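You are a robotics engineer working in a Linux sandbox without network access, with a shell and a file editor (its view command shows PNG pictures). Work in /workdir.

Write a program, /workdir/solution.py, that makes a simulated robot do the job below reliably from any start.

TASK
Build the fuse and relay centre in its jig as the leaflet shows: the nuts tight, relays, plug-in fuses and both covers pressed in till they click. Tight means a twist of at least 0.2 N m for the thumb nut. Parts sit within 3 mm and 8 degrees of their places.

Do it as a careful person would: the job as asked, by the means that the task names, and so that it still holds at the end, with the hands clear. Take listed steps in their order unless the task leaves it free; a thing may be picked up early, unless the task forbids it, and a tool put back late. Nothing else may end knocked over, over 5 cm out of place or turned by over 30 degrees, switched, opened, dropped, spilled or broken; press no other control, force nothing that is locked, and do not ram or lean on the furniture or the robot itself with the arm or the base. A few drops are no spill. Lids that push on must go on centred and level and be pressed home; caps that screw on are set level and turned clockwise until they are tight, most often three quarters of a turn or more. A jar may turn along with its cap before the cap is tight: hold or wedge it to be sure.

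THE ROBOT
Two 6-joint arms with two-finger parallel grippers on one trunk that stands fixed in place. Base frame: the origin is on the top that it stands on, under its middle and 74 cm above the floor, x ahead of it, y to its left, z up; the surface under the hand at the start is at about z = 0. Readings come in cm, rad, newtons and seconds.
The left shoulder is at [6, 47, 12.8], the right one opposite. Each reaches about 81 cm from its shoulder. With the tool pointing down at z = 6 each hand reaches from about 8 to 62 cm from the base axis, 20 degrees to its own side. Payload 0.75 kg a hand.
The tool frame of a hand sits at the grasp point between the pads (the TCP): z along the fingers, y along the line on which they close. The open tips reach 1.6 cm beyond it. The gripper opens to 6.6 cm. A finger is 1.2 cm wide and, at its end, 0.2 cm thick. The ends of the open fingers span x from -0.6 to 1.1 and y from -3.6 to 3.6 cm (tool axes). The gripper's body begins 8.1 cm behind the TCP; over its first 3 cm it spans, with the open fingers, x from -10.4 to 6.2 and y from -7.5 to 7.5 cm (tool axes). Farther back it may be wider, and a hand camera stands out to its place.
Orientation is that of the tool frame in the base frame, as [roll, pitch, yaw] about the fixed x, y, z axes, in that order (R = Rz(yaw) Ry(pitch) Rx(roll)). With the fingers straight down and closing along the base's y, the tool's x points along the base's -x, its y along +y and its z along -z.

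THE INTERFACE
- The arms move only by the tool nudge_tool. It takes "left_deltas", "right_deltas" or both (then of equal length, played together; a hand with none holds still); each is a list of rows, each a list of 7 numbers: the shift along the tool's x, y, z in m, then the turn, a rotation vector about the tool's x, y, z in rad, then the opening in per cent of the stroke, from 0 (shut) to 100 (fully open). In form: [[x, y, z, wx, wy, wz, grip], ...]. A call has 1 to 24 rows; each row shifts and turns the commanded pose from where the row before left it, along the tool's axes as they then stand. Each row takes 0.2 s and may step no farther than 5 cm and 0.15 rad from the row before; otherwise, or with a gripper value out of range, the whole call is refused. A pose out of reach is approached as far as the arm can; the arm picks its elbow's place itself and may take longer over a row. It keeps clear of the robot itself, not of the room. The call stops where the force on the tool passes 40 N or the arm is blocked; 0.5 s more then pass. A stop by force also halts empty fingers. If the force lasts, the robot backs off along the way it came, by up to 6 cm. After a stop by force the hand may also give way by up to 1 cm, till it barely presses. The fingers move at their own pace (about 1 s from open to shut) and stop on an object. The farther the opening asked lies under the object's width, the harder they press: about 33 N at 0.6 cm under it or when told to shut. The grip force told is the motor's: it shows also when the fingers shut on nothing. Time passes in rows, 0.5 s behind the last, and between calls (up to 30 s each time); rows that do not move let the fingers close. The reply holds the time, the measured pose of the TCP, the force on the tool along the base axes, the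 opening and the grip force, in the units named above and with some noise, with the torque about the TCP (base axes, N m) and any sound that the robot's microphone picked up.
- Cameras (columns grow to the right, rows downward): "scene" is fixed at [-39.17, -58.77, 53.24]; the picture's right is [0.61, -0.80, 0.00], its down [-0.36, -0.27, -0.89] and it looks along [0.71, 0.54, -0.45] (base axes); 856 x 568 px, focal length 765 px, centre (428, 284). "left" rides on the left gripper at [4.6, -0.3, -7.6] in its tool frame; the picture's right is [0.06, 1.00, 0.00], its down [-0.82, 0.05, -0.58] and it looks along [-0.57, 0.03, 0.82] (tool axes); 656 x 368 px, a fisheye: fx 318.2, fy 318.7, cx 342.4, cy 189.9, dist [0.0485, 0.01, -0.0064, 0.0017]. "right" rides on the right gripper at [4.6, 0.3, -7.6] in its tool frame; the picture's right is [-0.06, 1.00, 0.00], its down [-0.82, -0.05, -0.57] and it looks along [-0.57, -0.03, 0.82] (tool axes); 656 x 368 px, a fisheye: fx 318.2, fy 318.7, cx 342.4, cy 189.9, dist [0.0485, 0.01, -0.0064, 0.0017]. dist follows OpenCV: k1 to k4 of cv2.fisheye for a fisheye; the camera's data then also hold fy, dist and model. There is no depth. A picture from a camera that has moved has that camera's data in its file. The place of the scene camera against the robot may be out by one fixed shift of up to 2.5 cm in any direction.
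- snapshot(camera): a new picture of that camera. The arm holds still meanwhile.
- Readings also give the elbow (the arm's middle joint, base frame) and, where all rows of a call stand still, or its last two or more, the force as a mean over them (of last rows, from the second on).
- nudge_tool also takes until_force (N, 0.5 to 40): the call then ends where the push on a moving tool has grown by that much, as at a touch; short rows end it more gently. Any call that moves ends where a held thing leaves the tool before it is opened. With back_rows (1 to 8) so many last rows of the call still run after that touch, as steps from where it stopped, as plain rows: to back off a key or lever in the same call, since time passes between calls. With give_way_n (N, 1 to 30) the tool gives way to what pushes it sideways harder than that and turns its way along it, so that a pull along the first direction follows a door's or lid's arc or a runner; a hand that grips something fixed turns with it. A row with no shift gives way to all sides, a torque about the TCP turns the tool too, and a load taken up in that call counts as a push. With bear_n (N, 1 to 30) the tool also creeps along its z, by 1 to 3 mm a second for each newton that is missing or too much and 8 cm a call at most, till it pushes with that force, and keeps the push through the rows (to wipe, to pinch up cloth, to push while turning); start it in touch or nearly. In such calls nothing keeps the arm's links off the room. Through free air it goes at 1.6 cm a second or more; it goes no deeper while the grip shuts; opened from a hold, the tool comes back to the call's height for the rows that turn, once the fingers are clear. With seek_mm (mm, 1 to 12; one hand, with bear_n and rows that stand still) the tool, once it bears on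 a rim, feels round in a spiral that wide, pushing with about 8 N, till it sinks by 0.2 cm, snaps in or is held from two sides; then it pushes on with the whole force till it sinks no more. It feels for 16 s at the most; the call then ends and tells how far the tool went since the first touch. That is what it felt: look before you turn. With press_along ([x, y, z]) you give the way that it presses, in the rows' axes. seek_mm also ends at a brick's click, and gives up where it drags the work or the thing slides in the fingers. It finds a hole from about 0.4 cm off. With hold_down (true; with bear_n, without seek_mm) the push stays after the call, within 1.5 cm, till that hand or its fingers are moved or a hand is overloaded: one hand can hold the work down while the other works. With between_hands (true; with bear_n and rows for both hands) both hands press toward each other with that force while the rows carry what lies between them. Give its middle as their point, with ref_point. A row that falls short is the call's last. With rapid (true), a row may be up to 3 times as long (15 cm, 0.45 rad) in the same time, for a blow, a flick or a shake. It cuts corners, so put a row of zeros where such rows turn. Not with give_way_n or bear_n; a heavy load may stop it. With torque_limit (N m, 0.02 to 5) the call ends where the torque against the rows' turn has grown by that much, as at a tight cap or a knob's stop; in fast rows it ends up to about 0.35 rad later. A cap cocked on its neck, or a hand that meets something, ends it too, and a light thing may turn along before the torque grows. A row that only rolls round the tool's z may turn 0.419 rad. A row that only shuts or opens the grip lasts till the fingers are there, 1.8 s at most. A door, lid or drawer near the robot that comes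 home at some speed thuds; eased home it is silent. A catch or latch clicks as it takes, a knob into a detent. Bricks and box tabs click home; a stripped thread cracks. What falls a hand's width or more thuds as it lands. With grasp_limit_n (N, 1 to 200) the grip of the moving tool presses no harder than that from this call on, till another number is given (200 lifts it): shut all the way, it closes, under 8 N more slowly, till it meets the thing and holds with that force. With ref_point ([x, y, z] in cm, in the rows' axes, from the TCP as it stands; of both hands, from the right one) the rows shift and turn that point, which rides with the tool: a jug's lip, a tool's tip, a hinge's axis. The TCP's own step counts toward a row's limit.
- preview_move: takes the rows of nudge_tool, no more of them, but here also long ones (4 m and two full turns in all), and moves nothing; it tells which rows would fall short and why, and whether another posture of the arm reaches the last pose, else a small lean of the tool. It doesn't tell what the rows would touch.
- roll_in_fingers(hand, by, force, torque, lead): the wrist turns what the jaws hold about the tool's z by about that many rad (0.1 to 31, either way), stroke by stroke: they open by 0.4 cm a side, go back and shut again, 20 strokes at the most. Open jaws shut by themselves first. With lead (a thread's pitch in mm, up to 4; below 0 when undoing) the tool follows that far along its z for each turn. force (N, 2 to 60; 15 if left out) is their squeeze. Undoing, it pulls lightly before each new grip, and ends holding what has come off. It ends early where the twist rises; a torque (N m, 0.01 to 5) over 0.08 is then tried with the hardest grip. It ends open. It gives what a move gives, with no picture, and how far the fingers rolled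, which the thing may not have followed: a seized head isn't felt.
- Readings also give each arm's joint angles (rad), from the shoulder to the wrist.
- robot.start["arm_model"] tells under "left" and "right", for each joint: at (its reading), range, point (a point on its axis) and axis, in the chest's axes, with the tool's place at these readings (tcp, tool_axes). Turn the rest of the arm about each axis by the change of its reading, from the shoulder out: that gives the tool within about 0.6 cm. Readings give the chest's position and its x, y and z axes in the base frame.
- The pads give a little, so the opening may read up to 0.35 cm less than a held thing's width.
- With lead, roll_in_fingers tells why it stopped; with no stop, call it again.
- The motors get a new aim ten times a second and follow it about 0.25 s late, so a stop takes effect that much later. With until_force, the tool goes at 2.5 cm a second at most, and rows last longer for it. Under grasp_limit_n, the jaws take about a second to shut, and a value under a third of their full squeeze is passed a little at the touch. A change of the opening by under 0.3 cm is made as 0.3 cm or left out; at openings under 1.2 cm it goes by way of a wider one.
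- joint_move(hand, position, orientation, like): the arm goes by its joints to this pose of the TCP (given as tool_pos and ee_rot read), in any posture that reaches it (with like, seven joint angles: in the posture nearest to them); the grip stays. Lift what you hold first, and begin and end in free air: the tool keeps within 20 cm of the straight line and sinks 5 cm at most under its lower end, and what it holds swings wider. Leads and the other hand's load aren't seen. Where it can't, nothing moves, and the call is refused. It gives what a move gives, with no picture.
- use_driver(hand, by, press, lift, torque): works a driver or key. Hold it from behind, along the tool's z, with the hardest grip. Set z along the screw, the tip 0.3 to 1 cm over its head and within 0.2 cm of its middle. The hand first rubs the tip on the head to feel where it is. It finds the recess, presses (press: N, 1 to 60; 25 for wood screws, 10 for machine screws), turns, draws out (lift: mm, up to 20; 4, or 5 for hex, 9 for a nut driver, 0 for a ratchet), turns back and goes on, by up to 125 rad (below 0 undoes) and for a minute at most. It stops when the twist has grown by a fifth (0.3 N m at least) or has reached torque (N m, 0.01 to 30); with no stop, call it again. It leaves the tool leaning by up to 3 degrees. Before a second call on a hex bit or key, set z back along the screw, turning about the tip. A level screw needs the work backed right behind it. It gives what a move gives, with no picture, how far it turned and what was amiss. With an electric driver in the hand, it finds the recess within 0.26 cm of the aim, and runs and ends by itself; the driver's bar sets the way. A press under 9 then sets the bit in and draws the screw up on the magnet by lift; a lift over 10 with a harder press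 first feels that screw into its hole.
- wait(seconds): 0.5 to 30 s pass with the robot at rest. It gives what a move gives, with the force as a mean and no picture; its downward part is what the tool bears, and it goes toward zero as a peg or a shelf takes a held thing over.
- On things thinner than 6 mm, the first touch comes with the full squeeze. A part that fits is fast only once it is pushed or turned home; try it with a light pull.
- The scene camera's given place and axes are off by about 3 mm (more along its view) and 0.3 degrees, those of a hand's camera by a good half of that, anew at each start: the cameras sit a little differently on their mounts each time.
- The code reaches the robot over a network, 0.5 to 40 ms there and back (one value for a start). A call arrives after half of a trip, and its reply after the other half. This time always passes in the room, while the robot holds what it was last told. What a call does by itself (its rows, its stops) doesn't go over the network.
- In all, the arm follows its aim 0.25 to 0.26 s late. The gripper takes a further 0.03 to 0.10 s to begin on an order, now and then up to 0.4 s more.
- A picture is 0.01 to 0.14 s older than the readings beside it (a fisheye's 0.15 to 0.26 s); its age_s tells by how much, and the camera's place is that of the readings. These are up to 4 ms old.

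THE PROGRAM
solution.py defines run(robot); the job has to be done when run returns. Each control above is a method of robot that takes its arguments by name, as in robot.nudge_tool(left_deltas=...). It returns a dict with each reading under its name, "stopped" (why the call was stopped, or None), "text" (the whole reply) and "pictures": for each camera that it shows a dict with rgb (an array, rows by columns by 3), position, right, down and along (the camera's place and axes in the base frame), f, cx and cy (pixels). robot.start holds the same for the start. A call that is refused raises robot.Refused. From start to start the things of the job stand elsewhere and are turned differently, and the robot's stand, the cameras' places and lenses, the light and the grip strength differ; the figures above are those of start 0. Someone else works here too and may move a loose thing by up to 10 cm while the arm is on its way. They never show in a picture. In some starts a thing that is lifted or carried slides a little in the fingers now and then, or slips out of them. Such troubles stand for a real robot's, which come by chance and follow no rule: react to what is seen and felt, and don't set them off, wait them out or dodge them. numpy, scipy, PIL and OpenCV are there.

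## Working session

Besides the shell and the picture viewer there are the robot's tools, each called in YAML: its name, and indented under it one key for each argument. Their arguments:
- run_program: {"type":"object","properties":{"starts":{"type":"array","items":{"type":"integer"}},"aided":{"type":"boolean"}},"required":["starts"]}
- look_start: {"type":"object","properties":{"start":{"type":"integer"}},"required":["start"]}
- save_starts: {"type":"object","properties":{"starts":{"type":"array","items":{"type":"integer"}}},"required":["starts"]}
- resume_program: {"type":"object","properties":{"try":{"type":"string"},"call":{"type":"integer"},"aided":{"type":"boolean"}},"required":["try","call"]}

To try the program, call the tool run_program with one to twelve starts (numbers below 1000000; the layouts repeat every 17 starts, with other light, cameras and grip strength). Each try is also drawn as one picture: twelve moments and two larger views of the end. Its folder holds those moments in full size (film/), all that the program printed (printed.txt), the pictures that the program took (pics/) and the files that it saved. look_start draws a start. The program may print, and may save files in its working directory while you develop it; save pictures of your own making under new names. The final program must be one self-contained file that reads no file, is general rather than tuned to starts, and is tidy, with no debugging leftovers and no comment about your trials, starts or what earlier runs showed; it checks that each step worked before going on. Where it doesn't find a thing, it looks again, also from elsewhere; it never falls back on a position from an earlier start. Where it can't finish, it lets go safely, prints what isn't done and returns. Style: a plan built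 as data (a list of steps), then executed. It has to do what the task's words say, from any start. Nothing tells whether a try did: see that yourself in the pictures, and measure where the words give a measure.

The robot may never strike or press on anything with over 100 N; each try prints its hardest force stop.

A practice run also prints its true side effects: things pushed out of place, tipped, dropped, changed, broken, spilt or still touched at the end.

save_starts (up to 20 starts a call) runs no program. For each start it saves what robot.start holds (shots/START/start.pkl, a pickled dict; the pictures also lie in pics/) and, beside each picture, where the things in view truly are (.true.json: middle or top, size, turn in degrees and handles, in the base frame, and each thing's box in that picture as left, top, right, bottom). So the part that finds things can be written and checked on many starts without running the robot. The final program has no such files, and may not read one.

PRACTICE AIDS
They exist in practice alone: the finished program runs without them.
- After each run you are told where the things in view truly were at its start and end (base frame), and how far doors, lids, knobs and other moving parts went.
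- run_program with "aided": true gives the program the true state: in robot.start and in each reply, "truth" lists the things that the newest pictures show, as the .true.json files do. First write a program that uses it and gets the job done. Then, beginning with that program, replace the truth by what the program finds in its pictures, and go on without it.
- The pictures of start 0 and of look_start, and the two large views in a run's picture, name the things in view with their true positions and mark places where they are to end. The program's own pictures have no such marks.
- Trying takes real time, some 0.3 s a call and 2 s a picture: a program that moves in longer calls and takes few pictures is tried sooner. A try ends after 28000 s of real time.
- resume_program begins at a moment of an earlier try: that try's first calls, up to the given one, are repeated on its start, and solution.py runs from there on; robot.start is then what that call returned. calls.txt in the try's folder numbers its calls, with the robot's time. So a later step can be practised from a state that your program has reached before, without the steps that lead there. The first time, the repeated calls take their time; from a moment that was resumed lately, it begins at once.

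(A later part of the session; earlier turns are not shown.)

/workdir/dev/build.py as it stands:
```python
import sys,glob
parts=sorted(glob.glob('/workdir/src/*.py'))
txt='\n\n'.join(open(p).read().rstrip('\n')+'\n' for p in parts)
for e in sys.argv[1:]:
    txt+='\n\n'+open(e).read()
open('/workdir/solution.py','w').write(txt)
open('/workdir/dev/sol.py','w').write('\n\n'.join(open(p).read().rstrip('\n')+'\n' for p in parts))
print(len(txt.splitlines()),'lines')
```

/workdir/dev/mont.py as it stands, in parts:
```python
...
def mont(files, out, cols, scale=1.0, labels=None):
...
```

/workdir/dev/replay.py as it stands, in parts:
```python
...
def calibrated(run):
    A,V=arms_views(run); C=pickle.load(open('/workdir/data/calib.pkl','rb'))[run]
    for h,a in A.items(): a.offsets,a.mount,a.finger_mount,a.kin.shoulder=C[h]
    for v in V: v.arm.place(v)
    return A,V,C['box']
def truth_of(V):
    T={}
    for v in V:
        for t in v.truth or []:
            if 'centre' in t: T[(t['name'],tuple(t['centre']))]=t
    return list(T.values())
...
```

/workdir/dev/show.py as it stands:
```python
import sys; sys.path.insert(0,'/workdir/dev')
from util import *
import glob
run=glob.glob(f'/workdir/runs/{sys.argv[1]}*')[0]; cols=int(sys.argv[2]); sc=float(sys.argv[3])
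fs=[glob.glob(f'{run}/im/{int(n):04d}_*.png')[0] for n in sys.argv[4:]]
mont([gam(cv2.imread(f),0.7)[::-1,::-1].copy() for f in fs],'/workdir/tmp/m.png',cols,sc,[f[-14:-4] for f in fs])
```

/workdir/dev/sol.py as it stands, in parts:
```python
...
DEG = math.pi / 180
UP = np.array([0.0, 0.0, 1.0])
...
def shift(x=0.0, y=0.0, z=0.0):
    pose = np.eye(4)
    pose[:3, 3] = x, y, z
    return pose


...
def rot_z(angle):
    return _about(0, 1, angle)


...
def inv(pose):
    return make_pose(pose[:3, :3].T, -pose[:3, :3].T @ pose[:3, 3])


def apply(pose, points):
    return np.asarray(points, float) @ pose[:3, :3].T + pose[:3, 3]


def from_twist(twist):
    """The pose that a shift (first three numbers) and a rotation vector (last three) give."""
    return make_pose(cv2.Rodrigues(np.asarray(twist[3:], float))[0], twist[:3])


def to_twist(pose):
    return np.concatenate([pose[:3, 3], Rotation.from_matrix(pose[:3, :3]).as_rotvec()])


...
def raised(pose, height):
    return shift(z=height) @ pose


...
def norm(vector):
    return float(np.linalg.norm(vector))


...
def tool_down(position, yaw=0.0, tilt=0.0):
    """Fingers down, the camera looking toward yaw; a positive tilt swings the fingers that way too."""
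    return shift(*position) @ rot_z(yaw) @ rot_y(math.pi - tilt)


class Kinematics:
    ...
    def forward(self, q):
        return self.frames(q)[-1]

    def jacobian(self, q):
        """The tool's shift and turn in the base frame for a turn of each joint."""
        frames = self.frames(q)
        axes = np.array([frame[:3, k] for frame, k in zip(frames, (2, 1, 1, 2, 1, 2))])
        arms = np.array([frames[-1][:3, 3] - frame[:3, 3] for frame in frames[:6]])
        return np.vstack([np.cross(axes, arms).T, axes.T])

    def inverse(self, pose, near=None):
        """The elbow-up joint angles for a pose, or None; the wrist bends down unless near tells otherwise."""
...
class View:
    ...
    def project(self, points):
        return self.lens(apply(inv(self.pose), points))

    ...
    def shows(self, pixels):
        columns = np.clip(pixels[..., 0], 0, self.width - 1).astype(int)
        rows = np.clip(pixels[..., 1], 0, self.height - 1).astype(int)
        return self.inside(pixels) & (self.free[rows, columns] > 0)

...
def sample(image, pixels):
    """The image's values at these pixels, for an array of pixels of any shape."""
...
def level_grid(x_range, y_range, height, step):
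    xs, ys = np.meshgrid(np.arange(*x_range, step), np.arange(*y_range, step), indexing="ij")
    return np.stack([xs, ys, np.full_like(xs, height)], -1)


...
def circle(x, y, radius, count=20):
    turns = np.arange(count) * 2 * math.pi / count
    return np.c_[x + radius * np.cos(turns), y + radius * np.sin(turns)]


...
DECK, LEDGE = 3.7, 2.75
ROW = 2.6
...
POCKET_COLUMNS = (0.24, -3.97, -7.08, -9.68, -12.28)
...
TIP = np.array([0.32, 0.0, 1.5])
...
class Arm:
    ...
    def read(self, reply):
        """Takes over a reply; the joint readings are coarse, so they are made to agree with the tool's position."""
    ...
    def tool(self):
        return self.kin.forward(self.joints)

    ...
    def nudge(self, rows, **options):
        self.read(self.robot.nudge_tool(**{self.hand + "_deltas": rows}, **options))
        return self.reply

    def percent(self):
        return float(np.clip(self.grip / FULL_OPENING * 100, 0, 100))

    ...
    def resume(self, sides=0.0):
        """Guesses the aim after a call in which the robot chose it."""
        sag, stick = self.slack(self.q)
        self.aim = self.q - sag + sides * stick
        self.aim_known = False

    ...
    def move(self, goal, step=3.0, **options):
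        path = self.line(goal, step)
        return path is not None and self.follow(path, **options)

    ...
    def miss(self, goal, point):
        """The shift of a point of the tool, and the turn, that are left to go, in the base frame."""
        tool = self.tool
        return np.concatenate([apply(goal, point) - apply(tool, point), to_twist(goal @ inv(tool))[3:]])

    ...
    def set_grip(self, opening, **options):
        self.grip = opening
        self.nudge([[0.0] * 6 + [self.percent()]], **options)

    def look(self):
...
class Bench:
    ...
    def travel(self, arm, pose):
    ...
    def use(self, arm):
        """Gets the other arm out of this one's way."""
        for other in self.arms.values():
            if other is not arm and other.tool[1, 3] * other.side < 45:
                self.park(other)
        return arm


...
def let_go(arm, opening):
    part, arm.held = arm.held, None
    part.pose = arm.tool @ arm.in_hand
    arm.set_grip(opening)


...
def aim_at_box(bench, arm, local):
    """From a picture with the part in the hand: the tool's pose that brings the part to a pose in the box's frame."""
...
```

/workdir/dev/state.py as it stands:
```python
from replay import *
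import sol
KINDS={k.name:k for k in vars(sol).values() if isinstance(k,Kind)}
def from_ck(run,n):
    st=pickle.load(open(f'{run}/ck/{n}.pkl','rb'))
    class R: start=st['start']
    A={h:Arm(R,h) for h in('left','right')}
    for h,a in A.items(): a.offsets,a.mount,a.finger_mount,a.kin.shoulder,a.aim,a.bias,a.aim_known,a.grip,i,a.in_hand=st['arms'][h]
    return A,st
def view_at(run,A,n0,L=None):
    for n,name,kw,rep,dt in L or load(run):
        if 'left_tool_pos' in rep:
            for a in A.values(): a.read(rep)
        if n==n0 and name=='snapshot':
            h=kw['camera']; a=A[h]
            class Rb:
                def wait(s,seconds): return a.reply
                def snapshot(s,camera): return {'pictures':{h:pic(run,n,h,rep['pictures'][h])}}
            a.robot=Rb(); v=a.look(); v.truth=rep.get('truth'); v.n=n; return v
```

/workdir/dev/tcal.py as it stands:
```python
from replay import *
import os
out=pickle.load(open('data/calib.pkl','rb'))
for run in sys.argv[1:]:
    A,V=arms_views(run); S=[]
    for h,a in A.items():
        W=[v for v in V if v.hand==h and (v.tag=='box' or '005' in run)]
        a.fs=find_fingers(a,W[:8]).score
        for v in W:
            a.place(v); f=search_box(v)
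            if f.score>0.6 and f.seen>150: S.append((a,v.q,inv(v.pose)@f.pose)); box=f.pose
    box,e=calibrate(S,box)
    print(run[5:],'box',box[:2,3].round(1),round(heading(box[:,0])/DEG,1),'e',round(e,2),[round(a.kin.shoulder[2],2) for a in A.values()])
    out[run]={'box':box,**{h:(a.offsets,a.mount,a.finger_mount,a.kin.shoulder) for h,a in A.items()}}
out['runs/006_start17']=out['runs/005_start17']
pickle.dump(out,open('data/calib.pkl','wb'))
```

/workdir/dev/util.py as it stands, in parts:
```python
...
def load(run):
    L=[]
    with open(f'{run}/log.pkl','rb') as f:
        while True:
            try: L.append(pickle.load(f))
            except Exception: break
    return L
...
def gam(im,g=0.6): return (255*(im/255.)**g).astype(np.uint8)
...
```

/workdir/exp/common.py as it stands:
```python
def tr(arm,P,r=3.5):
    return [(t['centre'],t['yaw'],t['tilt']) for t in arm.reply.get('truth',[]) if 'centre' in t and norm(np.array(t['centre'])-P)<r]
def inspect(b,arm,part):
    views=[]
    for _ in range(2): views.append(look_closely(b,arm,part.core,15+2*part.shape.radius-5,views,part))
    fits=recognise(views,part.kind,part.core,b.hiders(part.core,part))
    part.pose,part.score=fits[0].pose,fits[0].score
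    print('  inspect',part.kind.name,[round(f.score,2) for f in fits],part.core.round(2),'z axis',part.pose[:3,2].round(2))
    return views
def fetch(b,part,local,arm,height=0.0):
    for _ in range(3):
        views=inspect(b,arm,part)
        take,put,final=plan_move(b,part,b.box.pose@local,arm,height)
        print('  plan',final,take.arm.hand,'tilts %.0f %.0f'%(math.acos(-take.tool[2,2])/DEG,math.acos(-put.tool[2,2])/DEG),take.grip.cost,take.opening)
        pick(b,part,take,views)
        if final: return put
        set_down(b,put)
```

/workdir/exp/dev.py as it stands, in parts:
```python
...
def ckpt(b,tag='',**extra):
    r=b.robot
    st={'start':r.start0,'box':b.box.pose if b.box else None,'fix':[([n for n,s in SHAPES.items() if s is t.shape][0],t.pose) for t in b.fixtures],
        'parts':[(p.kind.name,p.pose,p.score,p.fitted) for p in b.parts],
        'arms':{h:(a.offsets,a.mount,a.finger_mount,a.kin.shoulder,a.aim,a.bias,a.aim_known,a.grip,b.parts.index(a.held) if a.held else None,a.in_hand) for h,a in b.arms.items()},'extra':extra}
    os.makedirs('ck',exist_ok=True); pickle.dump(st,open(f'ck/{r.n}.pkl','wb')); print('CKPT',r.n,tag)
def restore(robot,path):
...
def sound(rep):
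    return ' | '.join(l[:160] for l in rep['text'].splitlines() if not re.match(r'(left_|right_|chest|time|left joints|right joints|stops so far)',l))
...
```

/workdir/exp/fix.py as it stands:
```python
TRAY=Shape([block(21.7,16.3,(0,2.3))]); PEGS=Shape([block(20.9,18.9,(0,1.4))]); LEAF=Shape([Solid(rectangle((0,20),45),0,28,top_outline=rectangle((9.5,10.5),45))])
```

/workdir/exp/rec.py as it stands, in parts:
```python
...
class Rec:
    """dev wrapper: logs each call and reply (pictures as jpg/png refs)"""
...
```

```bash
cd /workdir
cat > exp/skill5.py <<'E'
def run(robot):
    robot=Rec(robot,True); b,ex=restore(robot,'/workdir/runs/010_start0/ck/51.pkl'); arm=b.use(b.arms['right'])
    for part,row,col in ((b.parts[4],ROW,0),(b.parts[5],ROW,1)):
        half=part.shape.high[2]
        local=shift(row,POCKET_COLUMNS[col],DECK+0.55)@rot_z(90*DEG); entry=half-0.55
        put=fetch(b,part,local,arm)
        local=inv(b.box.pose)@put.tool@inv(put.grip.pose); P=(b.box.pose@local)[:3,3]
        b.travel(arm,raised(put.tool,entry+2.2))
        T=aim_at_box(b,arm,local); pt=apply(arm.in_hand,(0,0,-half))
        def s(tag): print(tag,b.robot.n,arm.miss(T,pt).round(2),arm.force,arm.opening,tr(arm,P,2.4),sound(arm.reply))
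        for h in (1.6,0.9,0.4):
            arm.move(raised(T,entry+h))
        s('down')
        T=aim_at_box(b,arm,local); ckpt(b,'entry',local=local)
        for h in (0.1,-.3,-.7,-1.0,-1.3,-1.6):
            arm.move(raised(T,entry+h),free=False); s('in %.1f'%h)
        arm.look()
        if arm.miss(T,pt)[2]<-0.05:
            arm.nudge([[0.]*6+[arm.percent()]]*12,bear_n=6,seek_mm=3,press_along=(arm.tool[:3,:3].T@-UP).tolist()); s('seek'); arm.resume()
        H=arm.tool; let_go(arm,put.opening); s('open'); arm.move(raised(H,4)); s('up'); arm.look(); ckpt(b,'loose')
        part.pose=b.box.pose@local; part.fitted=True
        T=tool_down(P+[0,0,half-1.0],0,0)@shift(-.2,0,-1.44); arm.grip=part.shape.high[0]*2+1.0; pt=TIP
        b.travel(arm,raised(T,3))
        for h in (2,1.3,.6,0): arm.move(raised(T,h))
        s('at'); arm.set_grip(0); s('grip')
        for f in (5,15,22,30,30):
            arm.nudge([[0.]*6+[arm.percent()]]*8,bear_n=f); s('bear %d'%f)
        arm.look(); H=arm.tool; arm.resume(); arm.set_grip(part.shape.high[0]*2+1.0); s('open'); arm.move(raised(H,4)); s('up')
E
python3 dev/build.py exp/rec.py exp/fix.py exp/dev.py exp/common.py exp/skill5.py
```

```text
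1524 lines
```

resume_program:
  try: "010_start0"
  call: 51
  aided: true

```text
start 0: the program ran to its end; ended at 206 s after 104 calls; force stops 1, the hardest at 40 N; side effects: none; picture: runs/021_start0/film.png
truly, at the start (base frame, cm): copper busbar middle [37.4, 42.6, 2.0], turned -53.0 degrees; strip fuse middle [18.1, 18.9, 0.7], turned -57.0 degrees; strip fuse middle [43.0, 19.3, 0.7], turned 100.0 degrees; power relay middle [40.2, -13.2, 1.5], turned 21.0 degrees; power relay middle [17.6, -14.7, 1.3], turned -61.0 degrees; micro relay middle [20.9, -5.7, 0.8], turned -111.0 degrees; micro relay middle [9.3, -3.5, 0.8], turned 91.0 degrees; plug-in fuse middle [44.0, -12.0, 0.5], turned 33.0 degrees; plug-in fuse middle [42.6, 6.3, 0.5], turned 58.0 degrees; plug-in fuse middle [40.8, 0.0, 0.5], turned -20.0 degrees; plug-in fuse middle [15.9, -5.3, 0.5], turned -105.0 degrees; plug-in fuse middle [4.8, -21.7, 0.5], turned -119.0 degrees; plug-in fuse middle [35.1, -18.1, 0.5], turned -27.0 degrees; thumb nut middle [41.4, 31.9, 1.9], turned 162.0 degrees; thumb nut middle [33.9, 48.7, 1.1], turned -123.0 degrees; thumb nut middle [9.7, 25.7, 1.1], turned -129.0 degrees
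truly, at the end (base frame, cm): copper busbar middle [37.4, 42.6, 2.0], turned -53.0 degrees; strip fuse middle [18.1, 18.9, 0.7], turned -57.0 degrees; strip fuse middle [43.0, 19.3, 0.7], turned 100.0 degrees; power relay middle [40.2, -13.2, 1.5], turned 21.0 degrees; power relay middle [17.3, -12.2, 1.8], turned 176.0 degrees; micro relay middle [33.0, -3.1, 4.4], turned 76.0 degrees; micro relay middle [9.3, -3.5, 0.8], turned 91.0 degrees; plug-in fuse middle [44.0, -12.0, 0.5], turned 33.0 degrees; plug-in fuse middle [42.6, 6.3, 0.5], turned 58.0 degrees; plug-in fuse middle [40.8, 0.0, 0.5], turned -20.0 degrees; plug-in fuse middle [15.9, -5.3, 0.5], turned -105.0 degrees; plug-in fuse middle [4.8, -21.7, 0.5], turned -119.0 degrees; plug-in fuse middle [35.1, -18.1, 0.5], turned -27.0 degrees; thumb nut middle [41.4, 31.9, 1.9], turned 162.0 degrees; thumb nut middle [33.9, 48.7, 1.1], turned -123.0 degrees; thumb nut middle [9.7, 25.7, 1.1], turned -129.0 degrees
3 -5.42  0.71] z axis [-0.05 -0.07  1.  ]
  plan True right tilts 5 0 0.0 3.8000000000000003
   last look 0.61 (was 0.38) seen 53 [0.1  0.25 0.05]
   at grip [-0.02 -0.07 -0.38  0.    0.   -0.  ] [ 0.4  0.9 15.8]
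   shut 2.11 2.2 [-0.06 -0.02 -0.38  0.    0.01 -0.01]
   in hand 0.48 seen 34 [-0.149  0.01  -0.056 -0.001 -0.     0.001]
   box 0.68 seen 321 [0.05 0.05 0.03] [-0.002 -0.003  0.   ]
down 126 [ 0.08 -0.07 -1.61 -0.    0.    0.  ] [1.1 3.3 3. ] 2.11 [] 
   in hand 0.51 seen 34 [ 0.002  0.01  -0.004 -0.001 -0.003  0.001]
   box 0.62 seen 289 [0.04 0.06 0.01] [-0.002 -0.002 -0.   ]
CKPT 128 entry
in 0.1 129 [-0.   -0.04 -1.23 -0.    0.   -0.01] [0.6 2.8 2.5] 2.11 [([33.3, -1.9, 6.0], 33.0, 92)] 
in -0.3 130 [-0.07 -0.02 -0.93 -0.    0.   -0.  ] [1.5 2.4 2.7] 2.11 [([33.3, -1.9, 5.7], 35.0, 92)] 
in -0.7 131 [-0.04 -0.08 -0.41 -0.    0.    0.  ] [0.9 2.  3.7] 2.11 [([33.3, -1.8, 5.2], 33.0, 92)] 
in -1.0 132 [ 0.   -0.14 -0.29 -0.   -0.   -0.  ] [ 5.3 10.9  1.2] 2.1 [([33.3, -1.8, 5.1], 31.0, 92)] 
in -1.3 133 [-0.04 -0.02 -0.13 -0.   -0.   -0.  ] [ 6.9 11.7  0.7] 2.1 [([33.3, -1.9, 4.9], 31.0, 92)] 
in -1.6 134 [ 0.03 -0.08  0.38  0.    0.   -0.  ] [ 0.1 -0.2  5.5] 2.1 [([33.3, -1.8, 4.4], 37.0, 92)] 
open 137 [ 0.12 -0.08  0.64  0.01  0.   -0.  ] [-0.2 -2.4  0.8] 2.81 [([33.1, -1.7, 4.4], 90.0, 120)] 
up 138 [ 0.2   0.05 -3.41  0.01 -0.   -0.  ] [-1.  -0.8 -3.8] 2.81 [([33.1, -1.7, 4.4], 90.0, 120)] 
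CKPT 140 loose
at 145 [ 0.07 -0.09 -0.06 -0.   -0.    0.  ] [1.4 1.9 3.3] 2.5 [([33.1, -1.7, 4.3], 90.0, 109)] 
grip 146 [ 0.    0.6  -0.19  0.01 -0.01  0.01] [-2.  -3.1 -1.7] 0.55 [([33.1, -2.0, 4.4], 90.0, 97)] stopped in row 1 (right hand): the force on the tool passed its limit at 40 N (the readings are from after the stop); the commanded pose is now the measured one
bear 5 147 [ 0.01  0.34 -0.18  0.   -0.01  0.  ] [3.3 6.3 7.7] 0.0 [([33.1, -1.7, 4.4], 90.0, 120)] 
bear 15 148 [-0.06  0.15 -0.05 -0.02  0.01  0.  ] [ 3.2  8.3 16.1] 0.0 [([33.1, -1.7, 4.4], 90.0, 120)] 
bear 22 149 [-0.18 -0.28  0.25 -0.05  0.02  0.01] [ 1.8  6.8 24.5] 0.0 [([33.1, -1.8, 4.4], 90.0, 121)] 
bear 30 150 [-0.27 -0.73  0.46 -0.07  0.03  0.  ] [ 1.2  9.1 32.7] 0.0 [([33.1, -1.7, 4.5], 89.0, 126)] 
bear 30 151 [-0.32 -0.82  0.56 -0.08  0.03  0.01] [ 2.   9.1 33.6] 0.0 [([33.1, -1.7, 4.5], 89.0, 127)] 
open 154 [-0.27 -1.74  0.37 -0.11  0.05  0.01] [ 3.8 15.8 20.5] 2.11 [([33.1, -1.9, 4.5], 90.0, 126)] 
up 155 [-0.28  0.47 -0.44 -0.01  0.01  0.01] [-5.  -8.  -1.5] 2.5 []
```

```bash
cd /workdir; cut -c1-220 runs/021_start0/printed.txt | head -60
```

```text
  inspect power relay [0.64, 0.61, 0.58, 0.45, 0.43, 0.41, 0.41] [ 18.08 -14.05   1.27] z axis [ 0. -0.  1.]
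  plan True right tilts 15 15 0.0 4.38
   last look 0.76 (was 0.64) seen 57 [-0.03 -0.01  0.07]
   at grip [0.   0.04 0.11 0.   0.   0.  ] [0.2 1.7 3.3]
   shut 2.68 2.78 [ 0.03  0.08  0.22  0.   -0.    0.  ]
   in hand 0.15 seen 36 [ 0.238 -0.     0.041  0.     0.012 -0.   ]
   box 0.75 seen 356 [0.06 0.   0.04] [ 0.002 -0.002  0.002]
down 74 [ 0.08  0.15 -1.52 -0.    0.   -0.01] [-0.5  0.6  1.3] 2.68 [([33.2, 3.3, 6.3], -127.0, 90)] 
   in hand 0.21 seen 36 [ 0.169  0.002  0.034 -0.     0.007  0.001]
   box 0.66 seen 276 [ 0.09 -0.    0.03] [ 0.002 -0.001  0.001]
CKPT 76 entry
in 0.1 77 [-0.1   0.05 -1.71  0.    0.01  0.  ] [-4.3 -9.5 -1.1] 2.68 [([33.4, 3.4, 6.5], -153.0, 90)] 
in -0.3 78 [ 0.01 -0.18 -1.28 -0.01  0.   -0.01] [1.2 1.9 2. ] 2.68 [([33.3, 3.6, 6.1], -106.0, 91)] 
in -0.7 79 [ 0.03 -0.06 -0.82 -0.    0.   -0.  ] [0.9 2.  1.8] 2.68 [([33.3, 3.5, 5.6], -116.0, 91)] 
in -1.0 80 [-0.18  0.07 -0.5   0.    0.    0.  ] [0.7 2.5 1.9] 2.68 [([33.5, 3.4, 5.3], -127.0, 90)] 
in -1.3 81 [-0.05  0.   -0.38 -0.    0.   -0.  ] [1.  2.  2.5] 2.68 [([33.4, 3.4, 5.2], -123.0, 90)] 
in -1.6 82 [-0.02  0.02 -0.16 -0.    0.   -0.  ] [2.3 1.6 7.9] 2.68 [([33.3, 3.4, 4.9], -122.0, 90)] 
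seek 85 [ 0.17 -0.29  0.48 -0.01  0.    0.01] [0.2 2.1 4.2] 2.68 [([33.1, 3.7, 4.3], -111.0, 91)] the right tool went since the first touch: [-0.21, 0.26, -0.61] | stopped in row 12 (right hand): it sank and bears again,
open 86 [ 0.07 -0.21  0.45 -0.01  0.01  0.01] [2.6 2.6 1.4] 3.38 [([33.1, 3.7, 4.2], 87.0, 90)] 
up 87 [ 0.37 -0.1  -3.05 -0.   -0.    0.  ] [ 0.  -0.9 -4.8] 3.39 [([33.1, 3.7, 4.2], 12.0, 90)] 
CKPT 89 loose
at 95 [ 0.01 -0.14  0.   -0.    0.    0.  ] [ 8.1 14.9 -0.2] 3.69 [([33.1, 3.7, 4.2], 12.0, 90)] 
grip 96 [ 0.09 -0.16  0.04 -0.01 -0.   -0.01] [ 7.8 15.6  0.8] 2.48 [([33.1, 3.8, 4.2], 102.0, 90)] 
bear 5 97 [ 0.1  -0.16  0.04 -0.01  0.   -0.01] [5.5 8.9 7.7] 2.48 [([33.1, 3.8, 4.2], -133.0, 90)] 
bear 15 98 [ 0.08 -0.17  0.04 -0.03  0.01 -0.01] [-0.6  0.4 17.6] 2.48 [([33.1, 3.8, 4.2], 0.0, 90)] 
bear 22 99 [ 0.07 -0.18  0.06 -0.04  0.02 -0.01] [-4.7 -8.  25.1] 2.49 [([33.1, 3.8, 4.2], 0.0, 90)] 
bear 30 100 [-0.03 -0.19  0.2  -0.05  0.02 -0.01] [ -7.6 -12.3  33. ] 2.49 [([33.1, 3.8, 4.2], 0.0, 90)] 
bear 30 101 [-0.04 -0.19  0.2  -0.05  0.02 -0.01] [ -8.6 -13.3  32.9] 2.49 [([33.1, 3.8, 4.2], 0.0, 90)] 
open 104 [-0.25 -0.26  1.07 -0.05  0.02 -0.02] [-12.4 -22.1  23.4] 3.3 [([33.2, 3.8, 4.3], 2.0, 90)] 
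up 105 [-0.18 -0.31  0.27 -0.02  0.    0.01] [ -7.5 -14.7  -3.4] 3.58 [([33.2, 4.0, 5.0], 11.0, 88)] 
  inspect micro relay [0.38, 0.36, 0.33, 0.29, 0.25, 0.25, 0.23] [21.73 -5.42  0.71] z axis [-0.05 -0.07  1.  ]
  plan True right tilts 5 0 0.0 3.8000000000000003
   last look 0.61 (was 0.38) seen 53 [0.1  0.25 0.05]
   at grip [-0.02 -0.07 -0.38  0.    0.   -0.  ] [ 0.4  0.9 15.8]
   shut 2.11 2.2 [-0.06 -0.02 -0.38  0.    0.01 -0.01]
   in hand 0.48 seen 34 [-0.149  0.01  -0.056 -0.001 -0.     0.001]
   box 0.68 seen 321 [0.05 0.05 0.03] [-0.002 -0.003  0.   ]
down 126 [ 0.08 -0.07 -1.61 -0.    0.    0.  ] [1.1 3.3 3. ] 2.11 [] 
   in hand 0.51 seen 34 [ 0.002  0.01  -0.004 -0.001 -0.003  0.001]
   box 0.62 seen 289 [0.04 0.06 0.01] [-0.002 -0.002 -0.   ]
CKPT 128 entry
in 0.1 129 [-0.   -0.04 -1.23 -0.    0.   -0.01] [0.6 2.8 2.5] 2.11 [([33.3, -1.9, 6.0], 33.0, 92)] 
in -0.3 130 [-0.07 -0.02 -0.93 -0.    0.   -0.  ] [1.5 2.4 2.7] 2.11 [([33.3, -1.9, 5.7], 35.0, 92)] 
in -0.7 131 [-0.04 -0.08 -0.41 -0.    0.    0.  ] [0.9 2.  3.7] 2.11 [([33.3, -1.8, 5.2], 33.0, 92)] 
in -1.0 132 [ 0.   -0.14 -0.29 -0.   -0.   -0.  ] [ 5.3 10.9  1.2] 2.1 [([33.3, -1.8, 5.1], 31.0, 92)] 
in -1.3 133 [-0.04 -0.02 -0.13 -0.   -0.   -0.  ] [ 6.9 11.7  0.7] 2.1 [([33.3, -1.9, 4.9], 31.0, 92)] 
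in -1.6 134 [ 0.03 -0.08  0.38  0.    0.   -0.  ] [ 0.1 -0.2  5.5] 2.1 [([33.3, -1.8, 4.4], 37.0, 92)] 
open 137 [ 0.12 -0.08  0.64  0.01  0.   -0.  ] [-0.2 -2.4  0.8] 2.81 [([33.1, -1.7, 4.4], 90.0, 120)] 
up 138 [ 0.2   0.05 -3.41  0.01 -0.   -0.  ] [-1.  -0.8 -3.8] 2.81 [([33.1, -1.7, 4.4], 90.0, 120)] 
CKPT 140 loose
at 145 [ 0.07 -0.09 -0.06 -0.   -0.    0.  ] [1.4 1.9 3.3] 2.5 [([33.1, -1.7, 4.3], 90.0, 109)] 
grip 146 [ 0.    0.6  -0.19  0.01 -0.01  0.01] [-2.  -3.1 -1.7] 0.55 [([33.1, -2.0, 4.4], 90.0, 97)] stopped in row 1 (right hand): the force on the tool passed its limit at 40 N (the readings are from after the stop); t
bear 5 147 [ 0.01  0.34 -0.18  0.   -0.01  0.  ] [3.3 6.3 7.7] 0.0 [([33.1, -1.7, 4.4], 90.0, 120)] 
bear 15 148 [-0.06  0.15 -0.05 -0.02  0.01  0.  ] [ 3.2  8.3 16.1] 0.0 [([33.1, -1.7, 4.4], 90.0, 120)] 
bear 22 149 [-0.18 -0.28  0.25 -0.05  0.02  0.01] [ 1.8  6.8 24.5] 0.0 [([33.1, -1.8, 4.4], 90.0, 121)] 
bear 30 150 [-0.27 -0.73  0.46 -0.07  0.03  0.  ] [ 1.2  9.1 32.7] 0.0 [([33.1, -1.7, 4.5], 89.0, 126)] 
bear 30 151 [-0.32 -0.82  0.56 -0.08  0.03  0.01] [ 2.   9.1 33.6] 0.0 [([33.1, -1.7, 4.5], 89.0, 127)] 
open 154 [-0.27 -1.74  0.37 -0.11  0.05  0.01] [ 3.8 15.8 20.5] 2.11 [([33.1, -1.9, 4.5], 90.0, 126)] 
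up 155 [-0.28  0.47 -0.44 -0.01  0.01  0.01] [-5.  -8.  -1.5] 2.5 [] 
```

```bash
cd /workdir; export OMP_NUM_THREADS=1 OPENBLAS_NUM_THREADS=1; cat > tmp/stiff.py <<'E'
import sys; sys.path.insert(0,'dev')
from state import *
def series(run,ck,hand,upto=9999):
    A,st=from_ck(*ck); a=A[hand]; cmd=a.kin.forward(a.aim); aim=a.aim.copy(); out=[]
    for n,name,kw,rep,dt in load(run):
        if n>upto: break
        if 'left_tool_pos' not in rep or name=='start': continue
        if name=='nudge_tool' and hand+'_deltas' in kw:
            if 'bear_n' in kw or rep['stopped']: break
            for r in kw[hand+'_deltas']:
                cmd=cmd@from_twist([r[0]*100,r[1]*100,r[2]*100,*r[3:6]]); aim=a.kin.inverse(cmd,aim)
        elif name not in('wait',): continue
        a.read(rep); J=a.read_kin.jacobian(a.q); J[:3]/=100
        F=np.r_[rep[hand+'_ft_force'],rep[hand+'_ft_torque']]
        out.append((n,aim-a.q,J.T@F,a.q.copy()))
    return out
for hand,S in (('right',series('runs/021_start0',('runs/010_start0',51),'right')),('left',series('runs/017_start0',('runs/010_start0',51),'left')+series('runs/018_start0',('runs/018_start0',147),'left',0))):
    D=np.array([s[1] for s in S]); T=np.array([s[2] for s in S]); Q=np.array([s[3] for s in S]); print(hand,len(S))
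    for j in range(6):
        X=np.c_[D[:,j],np.ones(len(D))]; c=np.linalg.lstsq(X,T[:,j],rcond=None)[0]
        print(j,'K',c.round(2),'res',np.std(T[:,j]-X@c).round(3),'range',np.ptp(D[:,j]).round(4),np.ptp(T[:,j]).round(2))
E
python3 tmp/stiff.py
```

```text
right 27
0 K [-66.26  -0.11] res 0.306 range 0.0075 1.5
1 K [-14.87  -0.69] res 1.402 range 0.068 6.04
2 K [-172.11   -0.44] res 1.171 range 0.0322 6.0
3 K [-12.52  -0.03] res 0.143 range 0.0195 0.78
4 K [97.42  0.47] res 0.854 range 0.0188 4.38
5 K [ 0.92 -0.01] res 0.029 range 0.0199 0.11
left 27
0 K [-50.05  -0.15] res 0.294 range 0.0159 1.43
1 K [-41.73  -0.49] res 0.827 range 0.0321 3.44
2 K [-139.99   -0.23] res 0.982 range 0.0301 4.76
3 K [-8.43 -0.08] res 0.191 range 0.019 0.72
4 K [53.24  0.55] res 0.558 range 0.0263 2.16
5 K [-1.2  -0.01] res 0.033 range 0.0238 0.15
```

```bash
cd /workdir; cat > exp/skill6.py <<'E'
def run(robot):
    robot=Rec(robot,True); b,ex=restore(robot,'/workdir/runs/010_start0/ck/51.pkl'); arm=b.use(b.arms['right'])
    T=tool_down(apply(b.box.pose,(0,-5.5,DECK)),0,0)@shift(-.3,0,-1.44); arm.grip=0
    b.travel(arm,raised(T,3))
    for h in (2,1.3,.6,0,-.2): arm.move(raised(T,h),free=h>0)
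    q0=arm.q.copy(); a0=arm.aim.copy()
    def to(aim):
        st=to_twist(inv(arm.kin.forward(arm.aim))@arm.kin.forward(aim)); n=int(norm(st[:3])/1.0)+1
        poses=[arm.kin.forward(a) for a in np.linspace(arm.aim,aim,n+1)]
        rows=[[*(s[:3]/100).tolist(),*s[3:].tolist(),0] for s in [to_twist(inv(a)@c) for a,c in zip(poses,poses[1:])]]
        arm.nudge(rows+[[0.]*7]*3); arm.aim=aim
        F=np.array(arm.reply['right_mean force']); J=arm.read_kin.jacobian(arm.q)[:3]/100
        print(((aim-a0)*1000).round(0),'dq',((arm.q-q0)*1000).round(0),'F',F,'tau',(J.T@F).round(1)[[0,1,2,4]],arm.reply['stopped'])
        return not arm.reply['stopped']
    print(q0,arm.read_kin.jacobian(arm.q)[:3].round(0))
    for d in ([0,1,1,0,0,0],[0,1,.5,0,0,0],[0,1,.2,0,0,0]):
        for k in (0.02,0.04,0.06,0.08,0.1,0.12,0.14):
            if not to(a0+k*np.array(d)): return
            if norm(arm.force)>30: break
        to(a0)
        for h in (1,.4,0,-.2): arm.move(raised(T,h),free=h>0)
        q0=arm.q.copy(); a0=arm.aim.copy()
E
python3 dev/build.py exp/rec.py exp/fix.py exp/dev.py exp/common.py exp/skill6.py
```

```text
1518 lines
```

resume_program:
  try: "010_start0"
  call: 51

```text
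start 0: the program ran to its end; ended at 116 s after 29 calls; force stops 0; side effects: none; picture: runs/022_start0/film.png
truly, at the start (base frame, cm): copper busbar middle [37.4, 42.6, 2.0], turned -53.0 degrees; strip fuse middle [18.1, 18.9, 0.7], turned -57.0 degrees; strip fuse middle [43.0, 19.3, 0.7], turned 100.0 degrees; power relay middle [40.2, -13.2, 1.5], turned 21.0 degrees; power relay middle [17.6, -14.7, 1.3], turned -61.0 degrees; micro relay middle [20.9, -5.7, 0.8], turned -111.0 degrees; micro relay middle [9.3, -3.5, 0.8], turned 91.0 degrees; plug-in fuse middle [44.0, -12.0, 0.5], turned 33.0 degrees; plug-in fuse middle [42.6, 6.3, 0.5], turned 58.0 degrees; plug-in fuse middle [40.8, 0.0, 0.5], turned -20.0 degrees; plug-in fuse middle [15.9, -5.3, 0.5], turned -105.0 degrees; plug-in fuse middle [4.8, -21.7, 0.5], turned -119.0 degrees; plug-in fuse middle [35.1, -18.1, 0.5], turned -27.0 degrees; thumb nut middle [41.4, 31.9, 1.9], turned 162.0 degrees; thumb nut middle [33.9, 48.7, 1.1], turned -123.0 degrees; thumb nut middle [9.7, 25.7, 1.1], turned -129.0 degrees
truly, at the end (base frame, cm): copper busbar middle [37.4, 42.6, 2.0], turned -53.0 degrees; strip fuse middle [18.1, 18.9, 0.7], turned -57.0 degrees; strip fuse middle [43.0, 19.3, 0.7], turned 100.0 degrees; power relay middle [40.2, -13.2, 1.5], turned 21.0 degrees; power relay middle [17.6, -14.7, 1.3], turned -61.0 degrees; micro relay middle [20.9, -5.7, 0.8], turned -111.0 degrees; micro relay middle [9.3, -3.5, 0.8], turned 91.0 degrees; plug-in fuse middle [44.0, -12.0, 0.5], turned 33.0 degrees; plug-in fuse middle [42.6, 6.3, 0.5], turned 58.0 degrees; plug-in fuse middle [40.8, 0.0, 0.5], turned -20.0 degrees; plug-in fuse middle [15.9, -5.3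, 0.5], turned -105.0 degrees; plug-in fuse middle [4.8, -21.7, 0.5], turned -119.0 degrees; plug-in fuse middle [35.1, -18.1, 0.5], turned -27.0 degrees; thumb nut middle [41.4, 31.9, 1.9], turned 162.0 degrees; thumb nut middle [33.9, 48.7, 1.1], turned -123.0 degrees; thumb nut middle [9.7, 25.7, 1.1], turned -129.0 degrees
[ 1.068  0.629  1.222 -0.04   1.302  1.047] [[-44.  -4. -14. -17.  -9.  -0.]
 [ 25.  -7. -25.   9. -18.  -0.]
 [  0. -51. -29.  -1.   0.   0.]]
[ 0. 20. 20.  0.  0.  0.] dq [-0. -1.  3.  2. -3.  0.] F [ 0.37  0.82 17.73] tau [ 0.  -9.1 -5.3 -0.1] None
[ 0. 40. 40.  0.  0.  0.] dq [-0. -2.  5.  2. -5.  0.] F [ 3.06  5.85 31.2 ] tau [  0.1 -16.4 -10.8  -1.3] None
[0. 0. 0. 0. 0. 0.] dq [-1.  2. -1.  2. -6.  0.] F [-4.75 -9.13  0.55] tau [-0.2  0.5  2.8  2.1] None
[ 0. 20. 10.  0.  0.  0.] dq [ 1. -1.  2. -2. -2.  0.] F [-0.69  0.74 20.45] tau [  0.5 -10.4  -5.9   0. ] None
[ 0. 40. 20.  0.  0.  0.] dq [ 2. -3.  3. -4. -4. -1.] F [-0.19  0.94 31.18] tau [  0.3 -15.9  -9.1  -0. ] None
[0. 0. 0. 0. 0. 0.] dq [ 1. -2.  3. -2. -4. -7.] F [-3.77 -4.64 11.51] tau [ 0.5 -5.4 -1.6  1.2] None
[ 0. 20.  4.  0.  0.  0.] dq [-1. -1.  2.  2. -2. -2.] F [ 2.45  5.92 17.45] tau [ 0.4 -9.4 -6.8 -1.2] None
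[ 0. 40.  8.  0.  0.  0.] dq [-1. -3.  4.  2. -4. -2.] F [-0.93 -1.33 23.29] tau [  0.1 -11.8  -6.2   0.4] None
[ 0. 60. 12.  0.  0.  0.] dq [-1. -4.  7.  3. -7. -4.] F [ 1.92  3.34 35.62] tau [ -0.  -18.5 -11.3  -0.7] None
[0. 0. 0. 0. 0. 0.] dq [-1. -4.  7.  3. -7. -4.] F [3.02 6.53 7.98] tau [ 0.3 -4.6 -4.3 -1.4] None
```

```bash
cd /workdir
export OMP_NUM_THREADS=1 OPENBLAS_NUM_THREADS=1; ls runs/021_start0/im | tr '\n' ' '; python3 dev/show.py 021 2 1.0 57 60 63 71 109 112 115 123
```

```text
0000_right.png 0055_right.png 0058_right.png 0061_right.png 0071_right.png 0076_right.png 0084_right.png 0089_right.png 0103_right.png 0109_right.png 0112_right.png 0115_right.png 0123_right.png 0128_right.png 0136_right.png 0140_right.png 0153_right.png Traceback (most recent call last):
  File "/workdir/dev/show.py", line 5, in <module>
    fs=[glob.glob(f'{run}/im/{int(n):04d}_*.png')[0] for n in sys.argv[4:]]
        ~~~~~~~~~~~~~~~~~~~~~~~~~~~~~~~~~~~~~~~~~^^^
IndexError: list index out of range
```

```bash
cd /workdir; python3 dev/show.py 021 2 1.0 55 58 61 71 109 112 115 123
```

```text
(no output)
```

View /workdir/tmp/m.png

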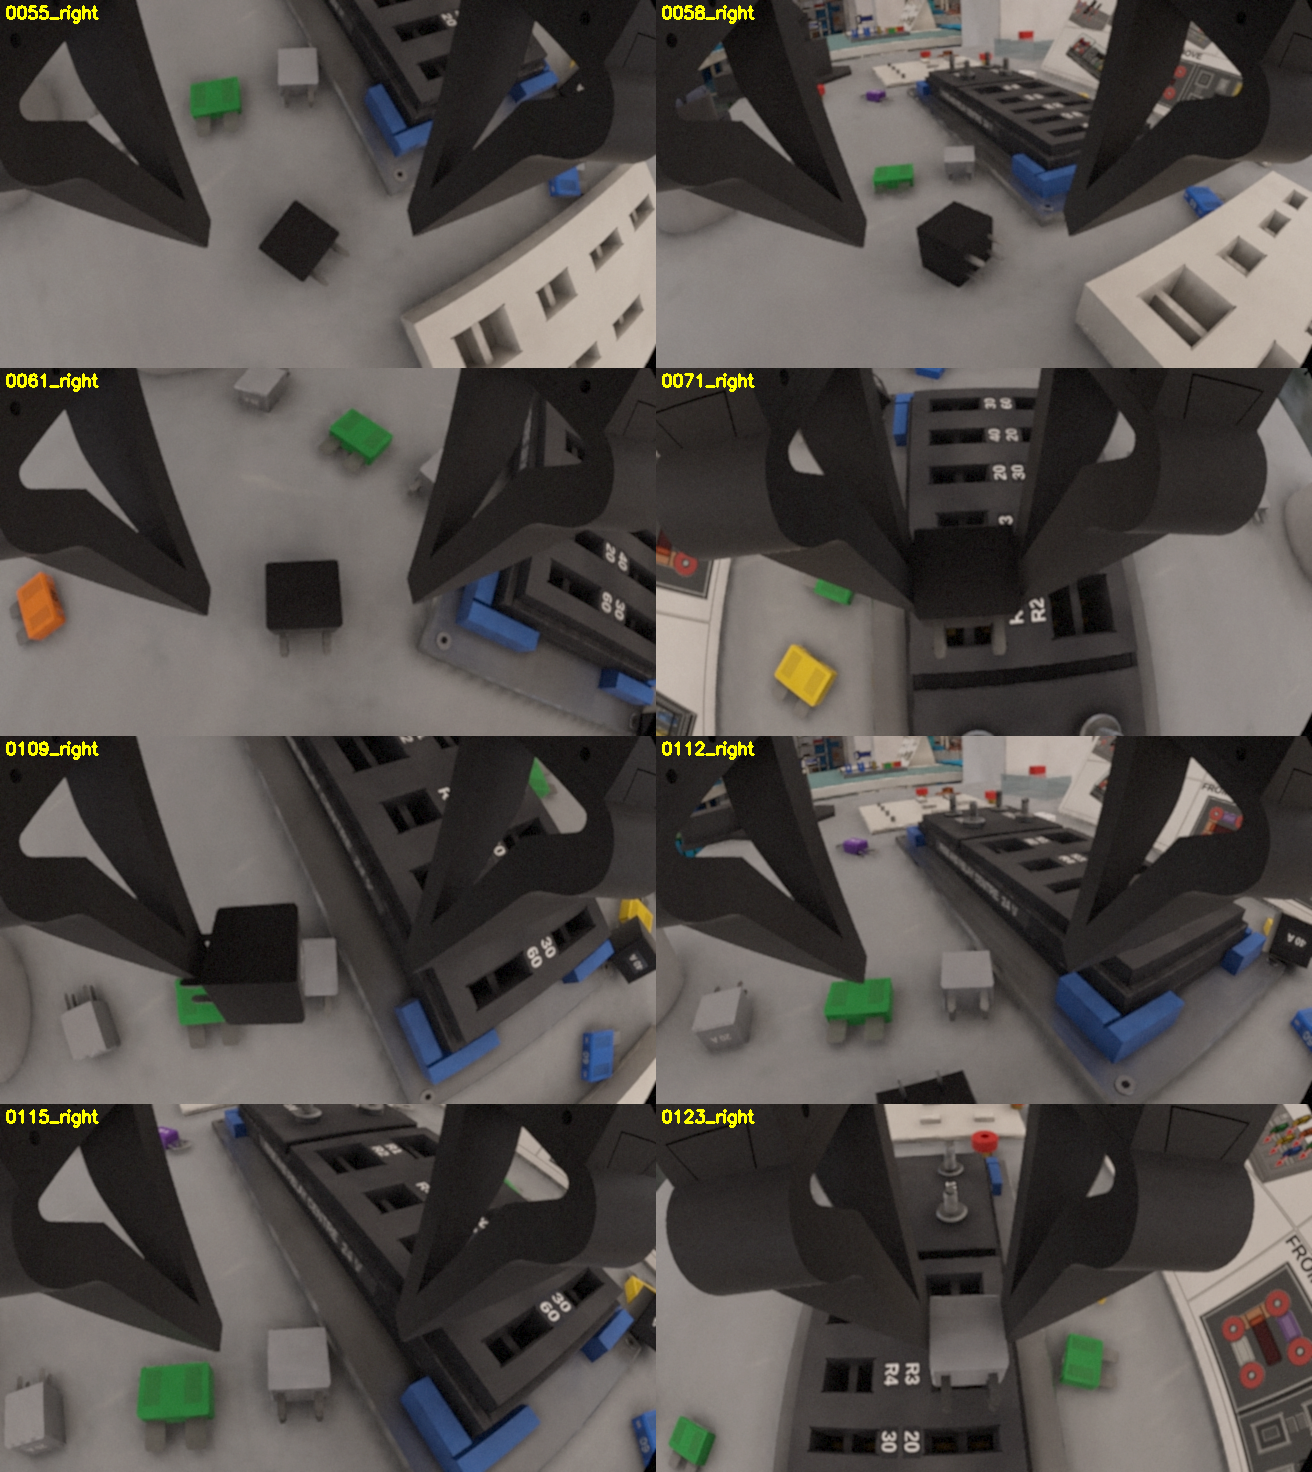

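```bash
cd /workdir; export OMP_NUM_THREADS=1 OPENBLAS_NUM_THREADS=1; R=($(ls -d runs/007_* runs/008_*)); (time python3 dev/tcal.py ${R[@]} runs/005_start17 runs/005_start4) 2>&1 | tail -20; cat dev/mos.py
```

```text
007_start1 box [30.7 -7.1] -0.4 e 1.86 [np.float64(12.28), np.float64(12.38)]
008_start0 box [31.   3.2] 0.2 e 1.63 [np.float64(12.16), np.float64(12.18)]
008_start11 box [30.9 -7.4] -0.3 e 1.57 [np.float64(12.33), np.float64(12.17)]
008_start12 box [30.2  3.2] 0.2 e 1.92 [np.float64(12.3), np.float64(12.03)]
008_start13 box [30.5 -7.2] -0.5 e 1.33 [np.float64(12.36), np.float64(12.25)]
008_start15 box [30.4 -2.3] -0.7 e 1.77 [np.float64(12.34), np.float64(11.68)]
008_start2 box [31.   2.8] -0.1 e 1.75 [np.float64(12.11), np.float64(11.96)]
008_start3 box [30.  3.] -0.1 e 2.44 [np.float64(11.64), np.float64(12.03)]
008_start5 box [30.8  2.6] -1.0 e 1.35 [np.float64(12.34), np.float64(12.09)]
008_start6 box [30.4 -7.1] 0.8 e 1.82 [np.float64(12.26), np.float64(12.2)]
008_start7 box [30.6 -7.4] 0.4 e 1.71 [np.float64(11.79), np.float64(12.37)]
008_start8 box [30.6 -2. ] -0.0 e 1.8 [np.float64(11.83), np.float64(12.26)]
008_start9 box [30.1  3.2] -0.8 e 1.82 [np.float64(12.31), np.float64(12.05)]
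005_start17 box [31.   2.9] 0.2 e 0.36 [np.float64(12.55), np.float64(12.4)]
005_start4 box [30.9 -6.5] 0.9 e 0.49 [np.float64(12.44), np.float64(12.58)]

real	2m3.195s
user	2m2.763s
sys	0m1.152s
import sys; sys.path.insert(0,'dev')
from util import *; from sol import *
P,tm,free=pickle.load(open('data/ba0.pkl','rb'))
S=0.96
def getV(runs=('runs/005_start0','runs/005_start17','runs/005_start34')):
    V=[]
    for run in runs:
        for v in views(run):
            C,q,cov=P[(run,v.n)]
            if q<0.95 or cov<0.5: continue
            C=C.copy(); C[:3,3]=(C[:3,3]-[-0.22,0,3])*S+[0,0,3.6]; v.pose=C; v.free=free[(run,v.hand)]
            top=sample(v.image,v.project(level_grid((-4,4),(-2.7,-1.5),3.6,0.2))); 
            v.image=v.image*(60/np.median(top)); V.append(v)
    return V
def stack(V,G,n=None,cmin=0.0):
    out=[]
    for v in V:
        px=v.project(G); w=(sample(v.free,px)>0.99)&v.inside(px)
        if n is not None:
            d=unit(v.pose[:3,3]-G); w&=(d@n>cmin)
        im=sample(v.image,px); im[~w]=np.nan; out.append(im)
    return np.array(out)
def med(V,G,n=None,cmin=0): 
    import warnings; warnings.simplefilter('ignore')
    return np.nan_to_num(np.nanmedian(stack(V,G,n,cmin),0))
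if __name__=='__main__':
    V=getV(); print(len(V))
    import warnings; warnings.simplefilter('ignore')
    def sweep(name,xr,yr,zs):
        e=[]
        for z in zs:
            s=stack(V,level_grid(xr,yr,z,0.05),UP,0.6).mean(-1); m=np.nanmedian(s,0); e.append(np.nanmean(np.minimum(abs(s-m),40)))
        print(name,zs[np.argmin(e)].round(2),np.round(e,1))
    sweep('150A',(2,3.4),(7.3,9.7),np.arange(2.8,4.2,.1)); sweep('100A',(-3.4,-2),(7.3,9.7),np.arange(2.8,4.2,.1))
    sweep('studtop',(2.1,3.1),(5.4,6.6),np.arange(4.5,6.8,.1))
    sweep('blue',(-7,-5),(-13.5,-10),np.arange(1.2,3.2,.1))
    ims=[gridded(gam(np.clip(med(V,level_grid((-8.5,8.5),(-17,17),z,0.04),UP,0.6),0,255)[:,:,::-1],.75),(-8.5,8.5),(-17,17),0.04) for z in (3.6,2.0,0.6)]
    cv2.imwrite('tmp/a.png',np.vstack(ims))
```

```bash
cd /workdir; export OMP_NUM_THREADS=1 OPENBLAS_NUM_THREADS=1; cat > dev/mosaic.py <<'E'
from replay import *
def mosaic(V,step=0.2,z=0.4,xr=(-6,76),yr=(-62,62)):
    G=level_grid(xr,yr,z,step); best=np.zeros(G.shape[:2]); out=np.zeros(G.shape,np.float32)
    for v in V:
        px=v.project(G); d=v.pose[:3,3]-G; r=np.linalg.norm(d,axis=-1); w=(d[...,2]/r)**2/r*v.shows(px)
        im=sample(v.image,px); m=w>best; out[m]=im[m]; best[m]=w[m]
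    return out
if __name__=='__main__':
    ims=[]
    for run in sys.argv[1:]:
        A,V,box=calibrated(run); im=gam(np.clip(mosaic(V),0,255)[::-1,::-1,::-1],.8).copy()
        for t in truth_of(V):
            cv2.circle(im,(int((62-t['centre'][1])/.2),int((76-t['centre'][0])/.2)),14,(255,0,255),1)
        ims.append(im)
    mont(ims,'tmp/m.png',2,1.0,[r[5:] for r in sys.argv[1:]])
E
python3 dev/mosaic.py runs/007_start1 runs/008_start{0,2,3,5,13}
python3 - <<'E'
import json,glob
for k in range(17):
    T={}
    for f in glob.glob(f'shots/{k}/pics/*.true.json'):
        for t in json.load(open(f))['things']: T[tuple(t['centre'])]=t
    print(k,len(T),' '.join('%s(%.0f,%.0f,%.1f|%d)'%(t['name'].split()[0][:3],*t['centre'],t['tilt']) for t in T.values() if t['centre'][0]>46 or t['centre'][0]<7 or abs(t['centre'][1])>50 or (t['tilt'] not in (0,90)) or t['centre'][2]>1.5))
E
```

```text
0 16 cop(37,43,2.0|17) pow(40,-13,1.5|62) plu(5,-22,0.5|90) thu(41,32,1.9|0)
1 16 cop(21,14,1.3|10) pow(30,-25,1.8|112) mic(40,-6,1.1|65) plu(33,-51,0.5|90) thu(37,13,1.2|61)
2 16 pow(40,-14,1.8|102) plu(20,-35,1.7|9) thu(3,15,1.1|0) thu(31,23,1.2|61)
3 16 str(44,35,0.8|6) mic(2,-23,0.8|90) thu(22,21,1.2|61)
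4 16 plu(27,-55,0.5|90) thu(56,18,1.1|0) thu(22,29,1.9|0)
5 16 cop(48,31,0.7|0) str(26,26,1.7|8) plu(47,-40,0.5|90) plu(39,-2,1.0|103) thu(37,55,1.1|0) thu(20,51,1.1|0)
6 16 cop(41,12,1.2|9) str(39,21,1.6|7) str(29,35,1.0|31) pow(2,-26,1.3|90) pow(43,-51,1.3|90) plu(23,-25,0.9|88) plu(29,-25,1.0|97) plu(35,-53,0.5|90) plu(60,-51,0.5|90) thu(32,27,1.9|0)
7 16 cop(34,35,1.8|17) pow(22,-15,1.8|94) pow(28,-53,1.3|90) mic(3,-27,0.8|90) plu(47,-34,0.5|90) plu(65,-32,0.5|90) thu(45,35,1.9|0)
8 16 str(50,24,0.7|0) plu(64,-29,0.5|90) thu(41,23,1.9|0)
9 16 str(34,26,1.6|6) pow(21,-7,1.7|90) mic(40,-9,1.0|98) plu(46,-25,0.5|90) plu(22,0,0.7|100)
10 16 pow(61,-19,1.3|90) plu(24,-50,0.5|90) thu(27,18,1.9|0)
11 16 str(44,22,0.8|6) pow(21,-17,1.5|66) pow(33,-26,1.3|91) mic(37,-57,0.8|90) plu(60,-34,0.5|90) plu(23,-54,0.5|90) plu(22,-23,0.7|99) thu(35,32,1.9|0)
12 16 str(31,22,1.1|24)
13 16 str(13,13,0.9|93) str(60,23,0.7|0) pow(23,-38,2.7|2) pow(27,-50,1.3|90) plu(29,-56,0.5|90) plu(40,-7,0.7|98)
14 16 pow(6,-15,1.3|90) mic(5,-9,0.8|90)
15 16 plu(27,-51,0.5|90) plu(22,-1,0.9|85)
16 16 thu(21,54,1.1|0)
```

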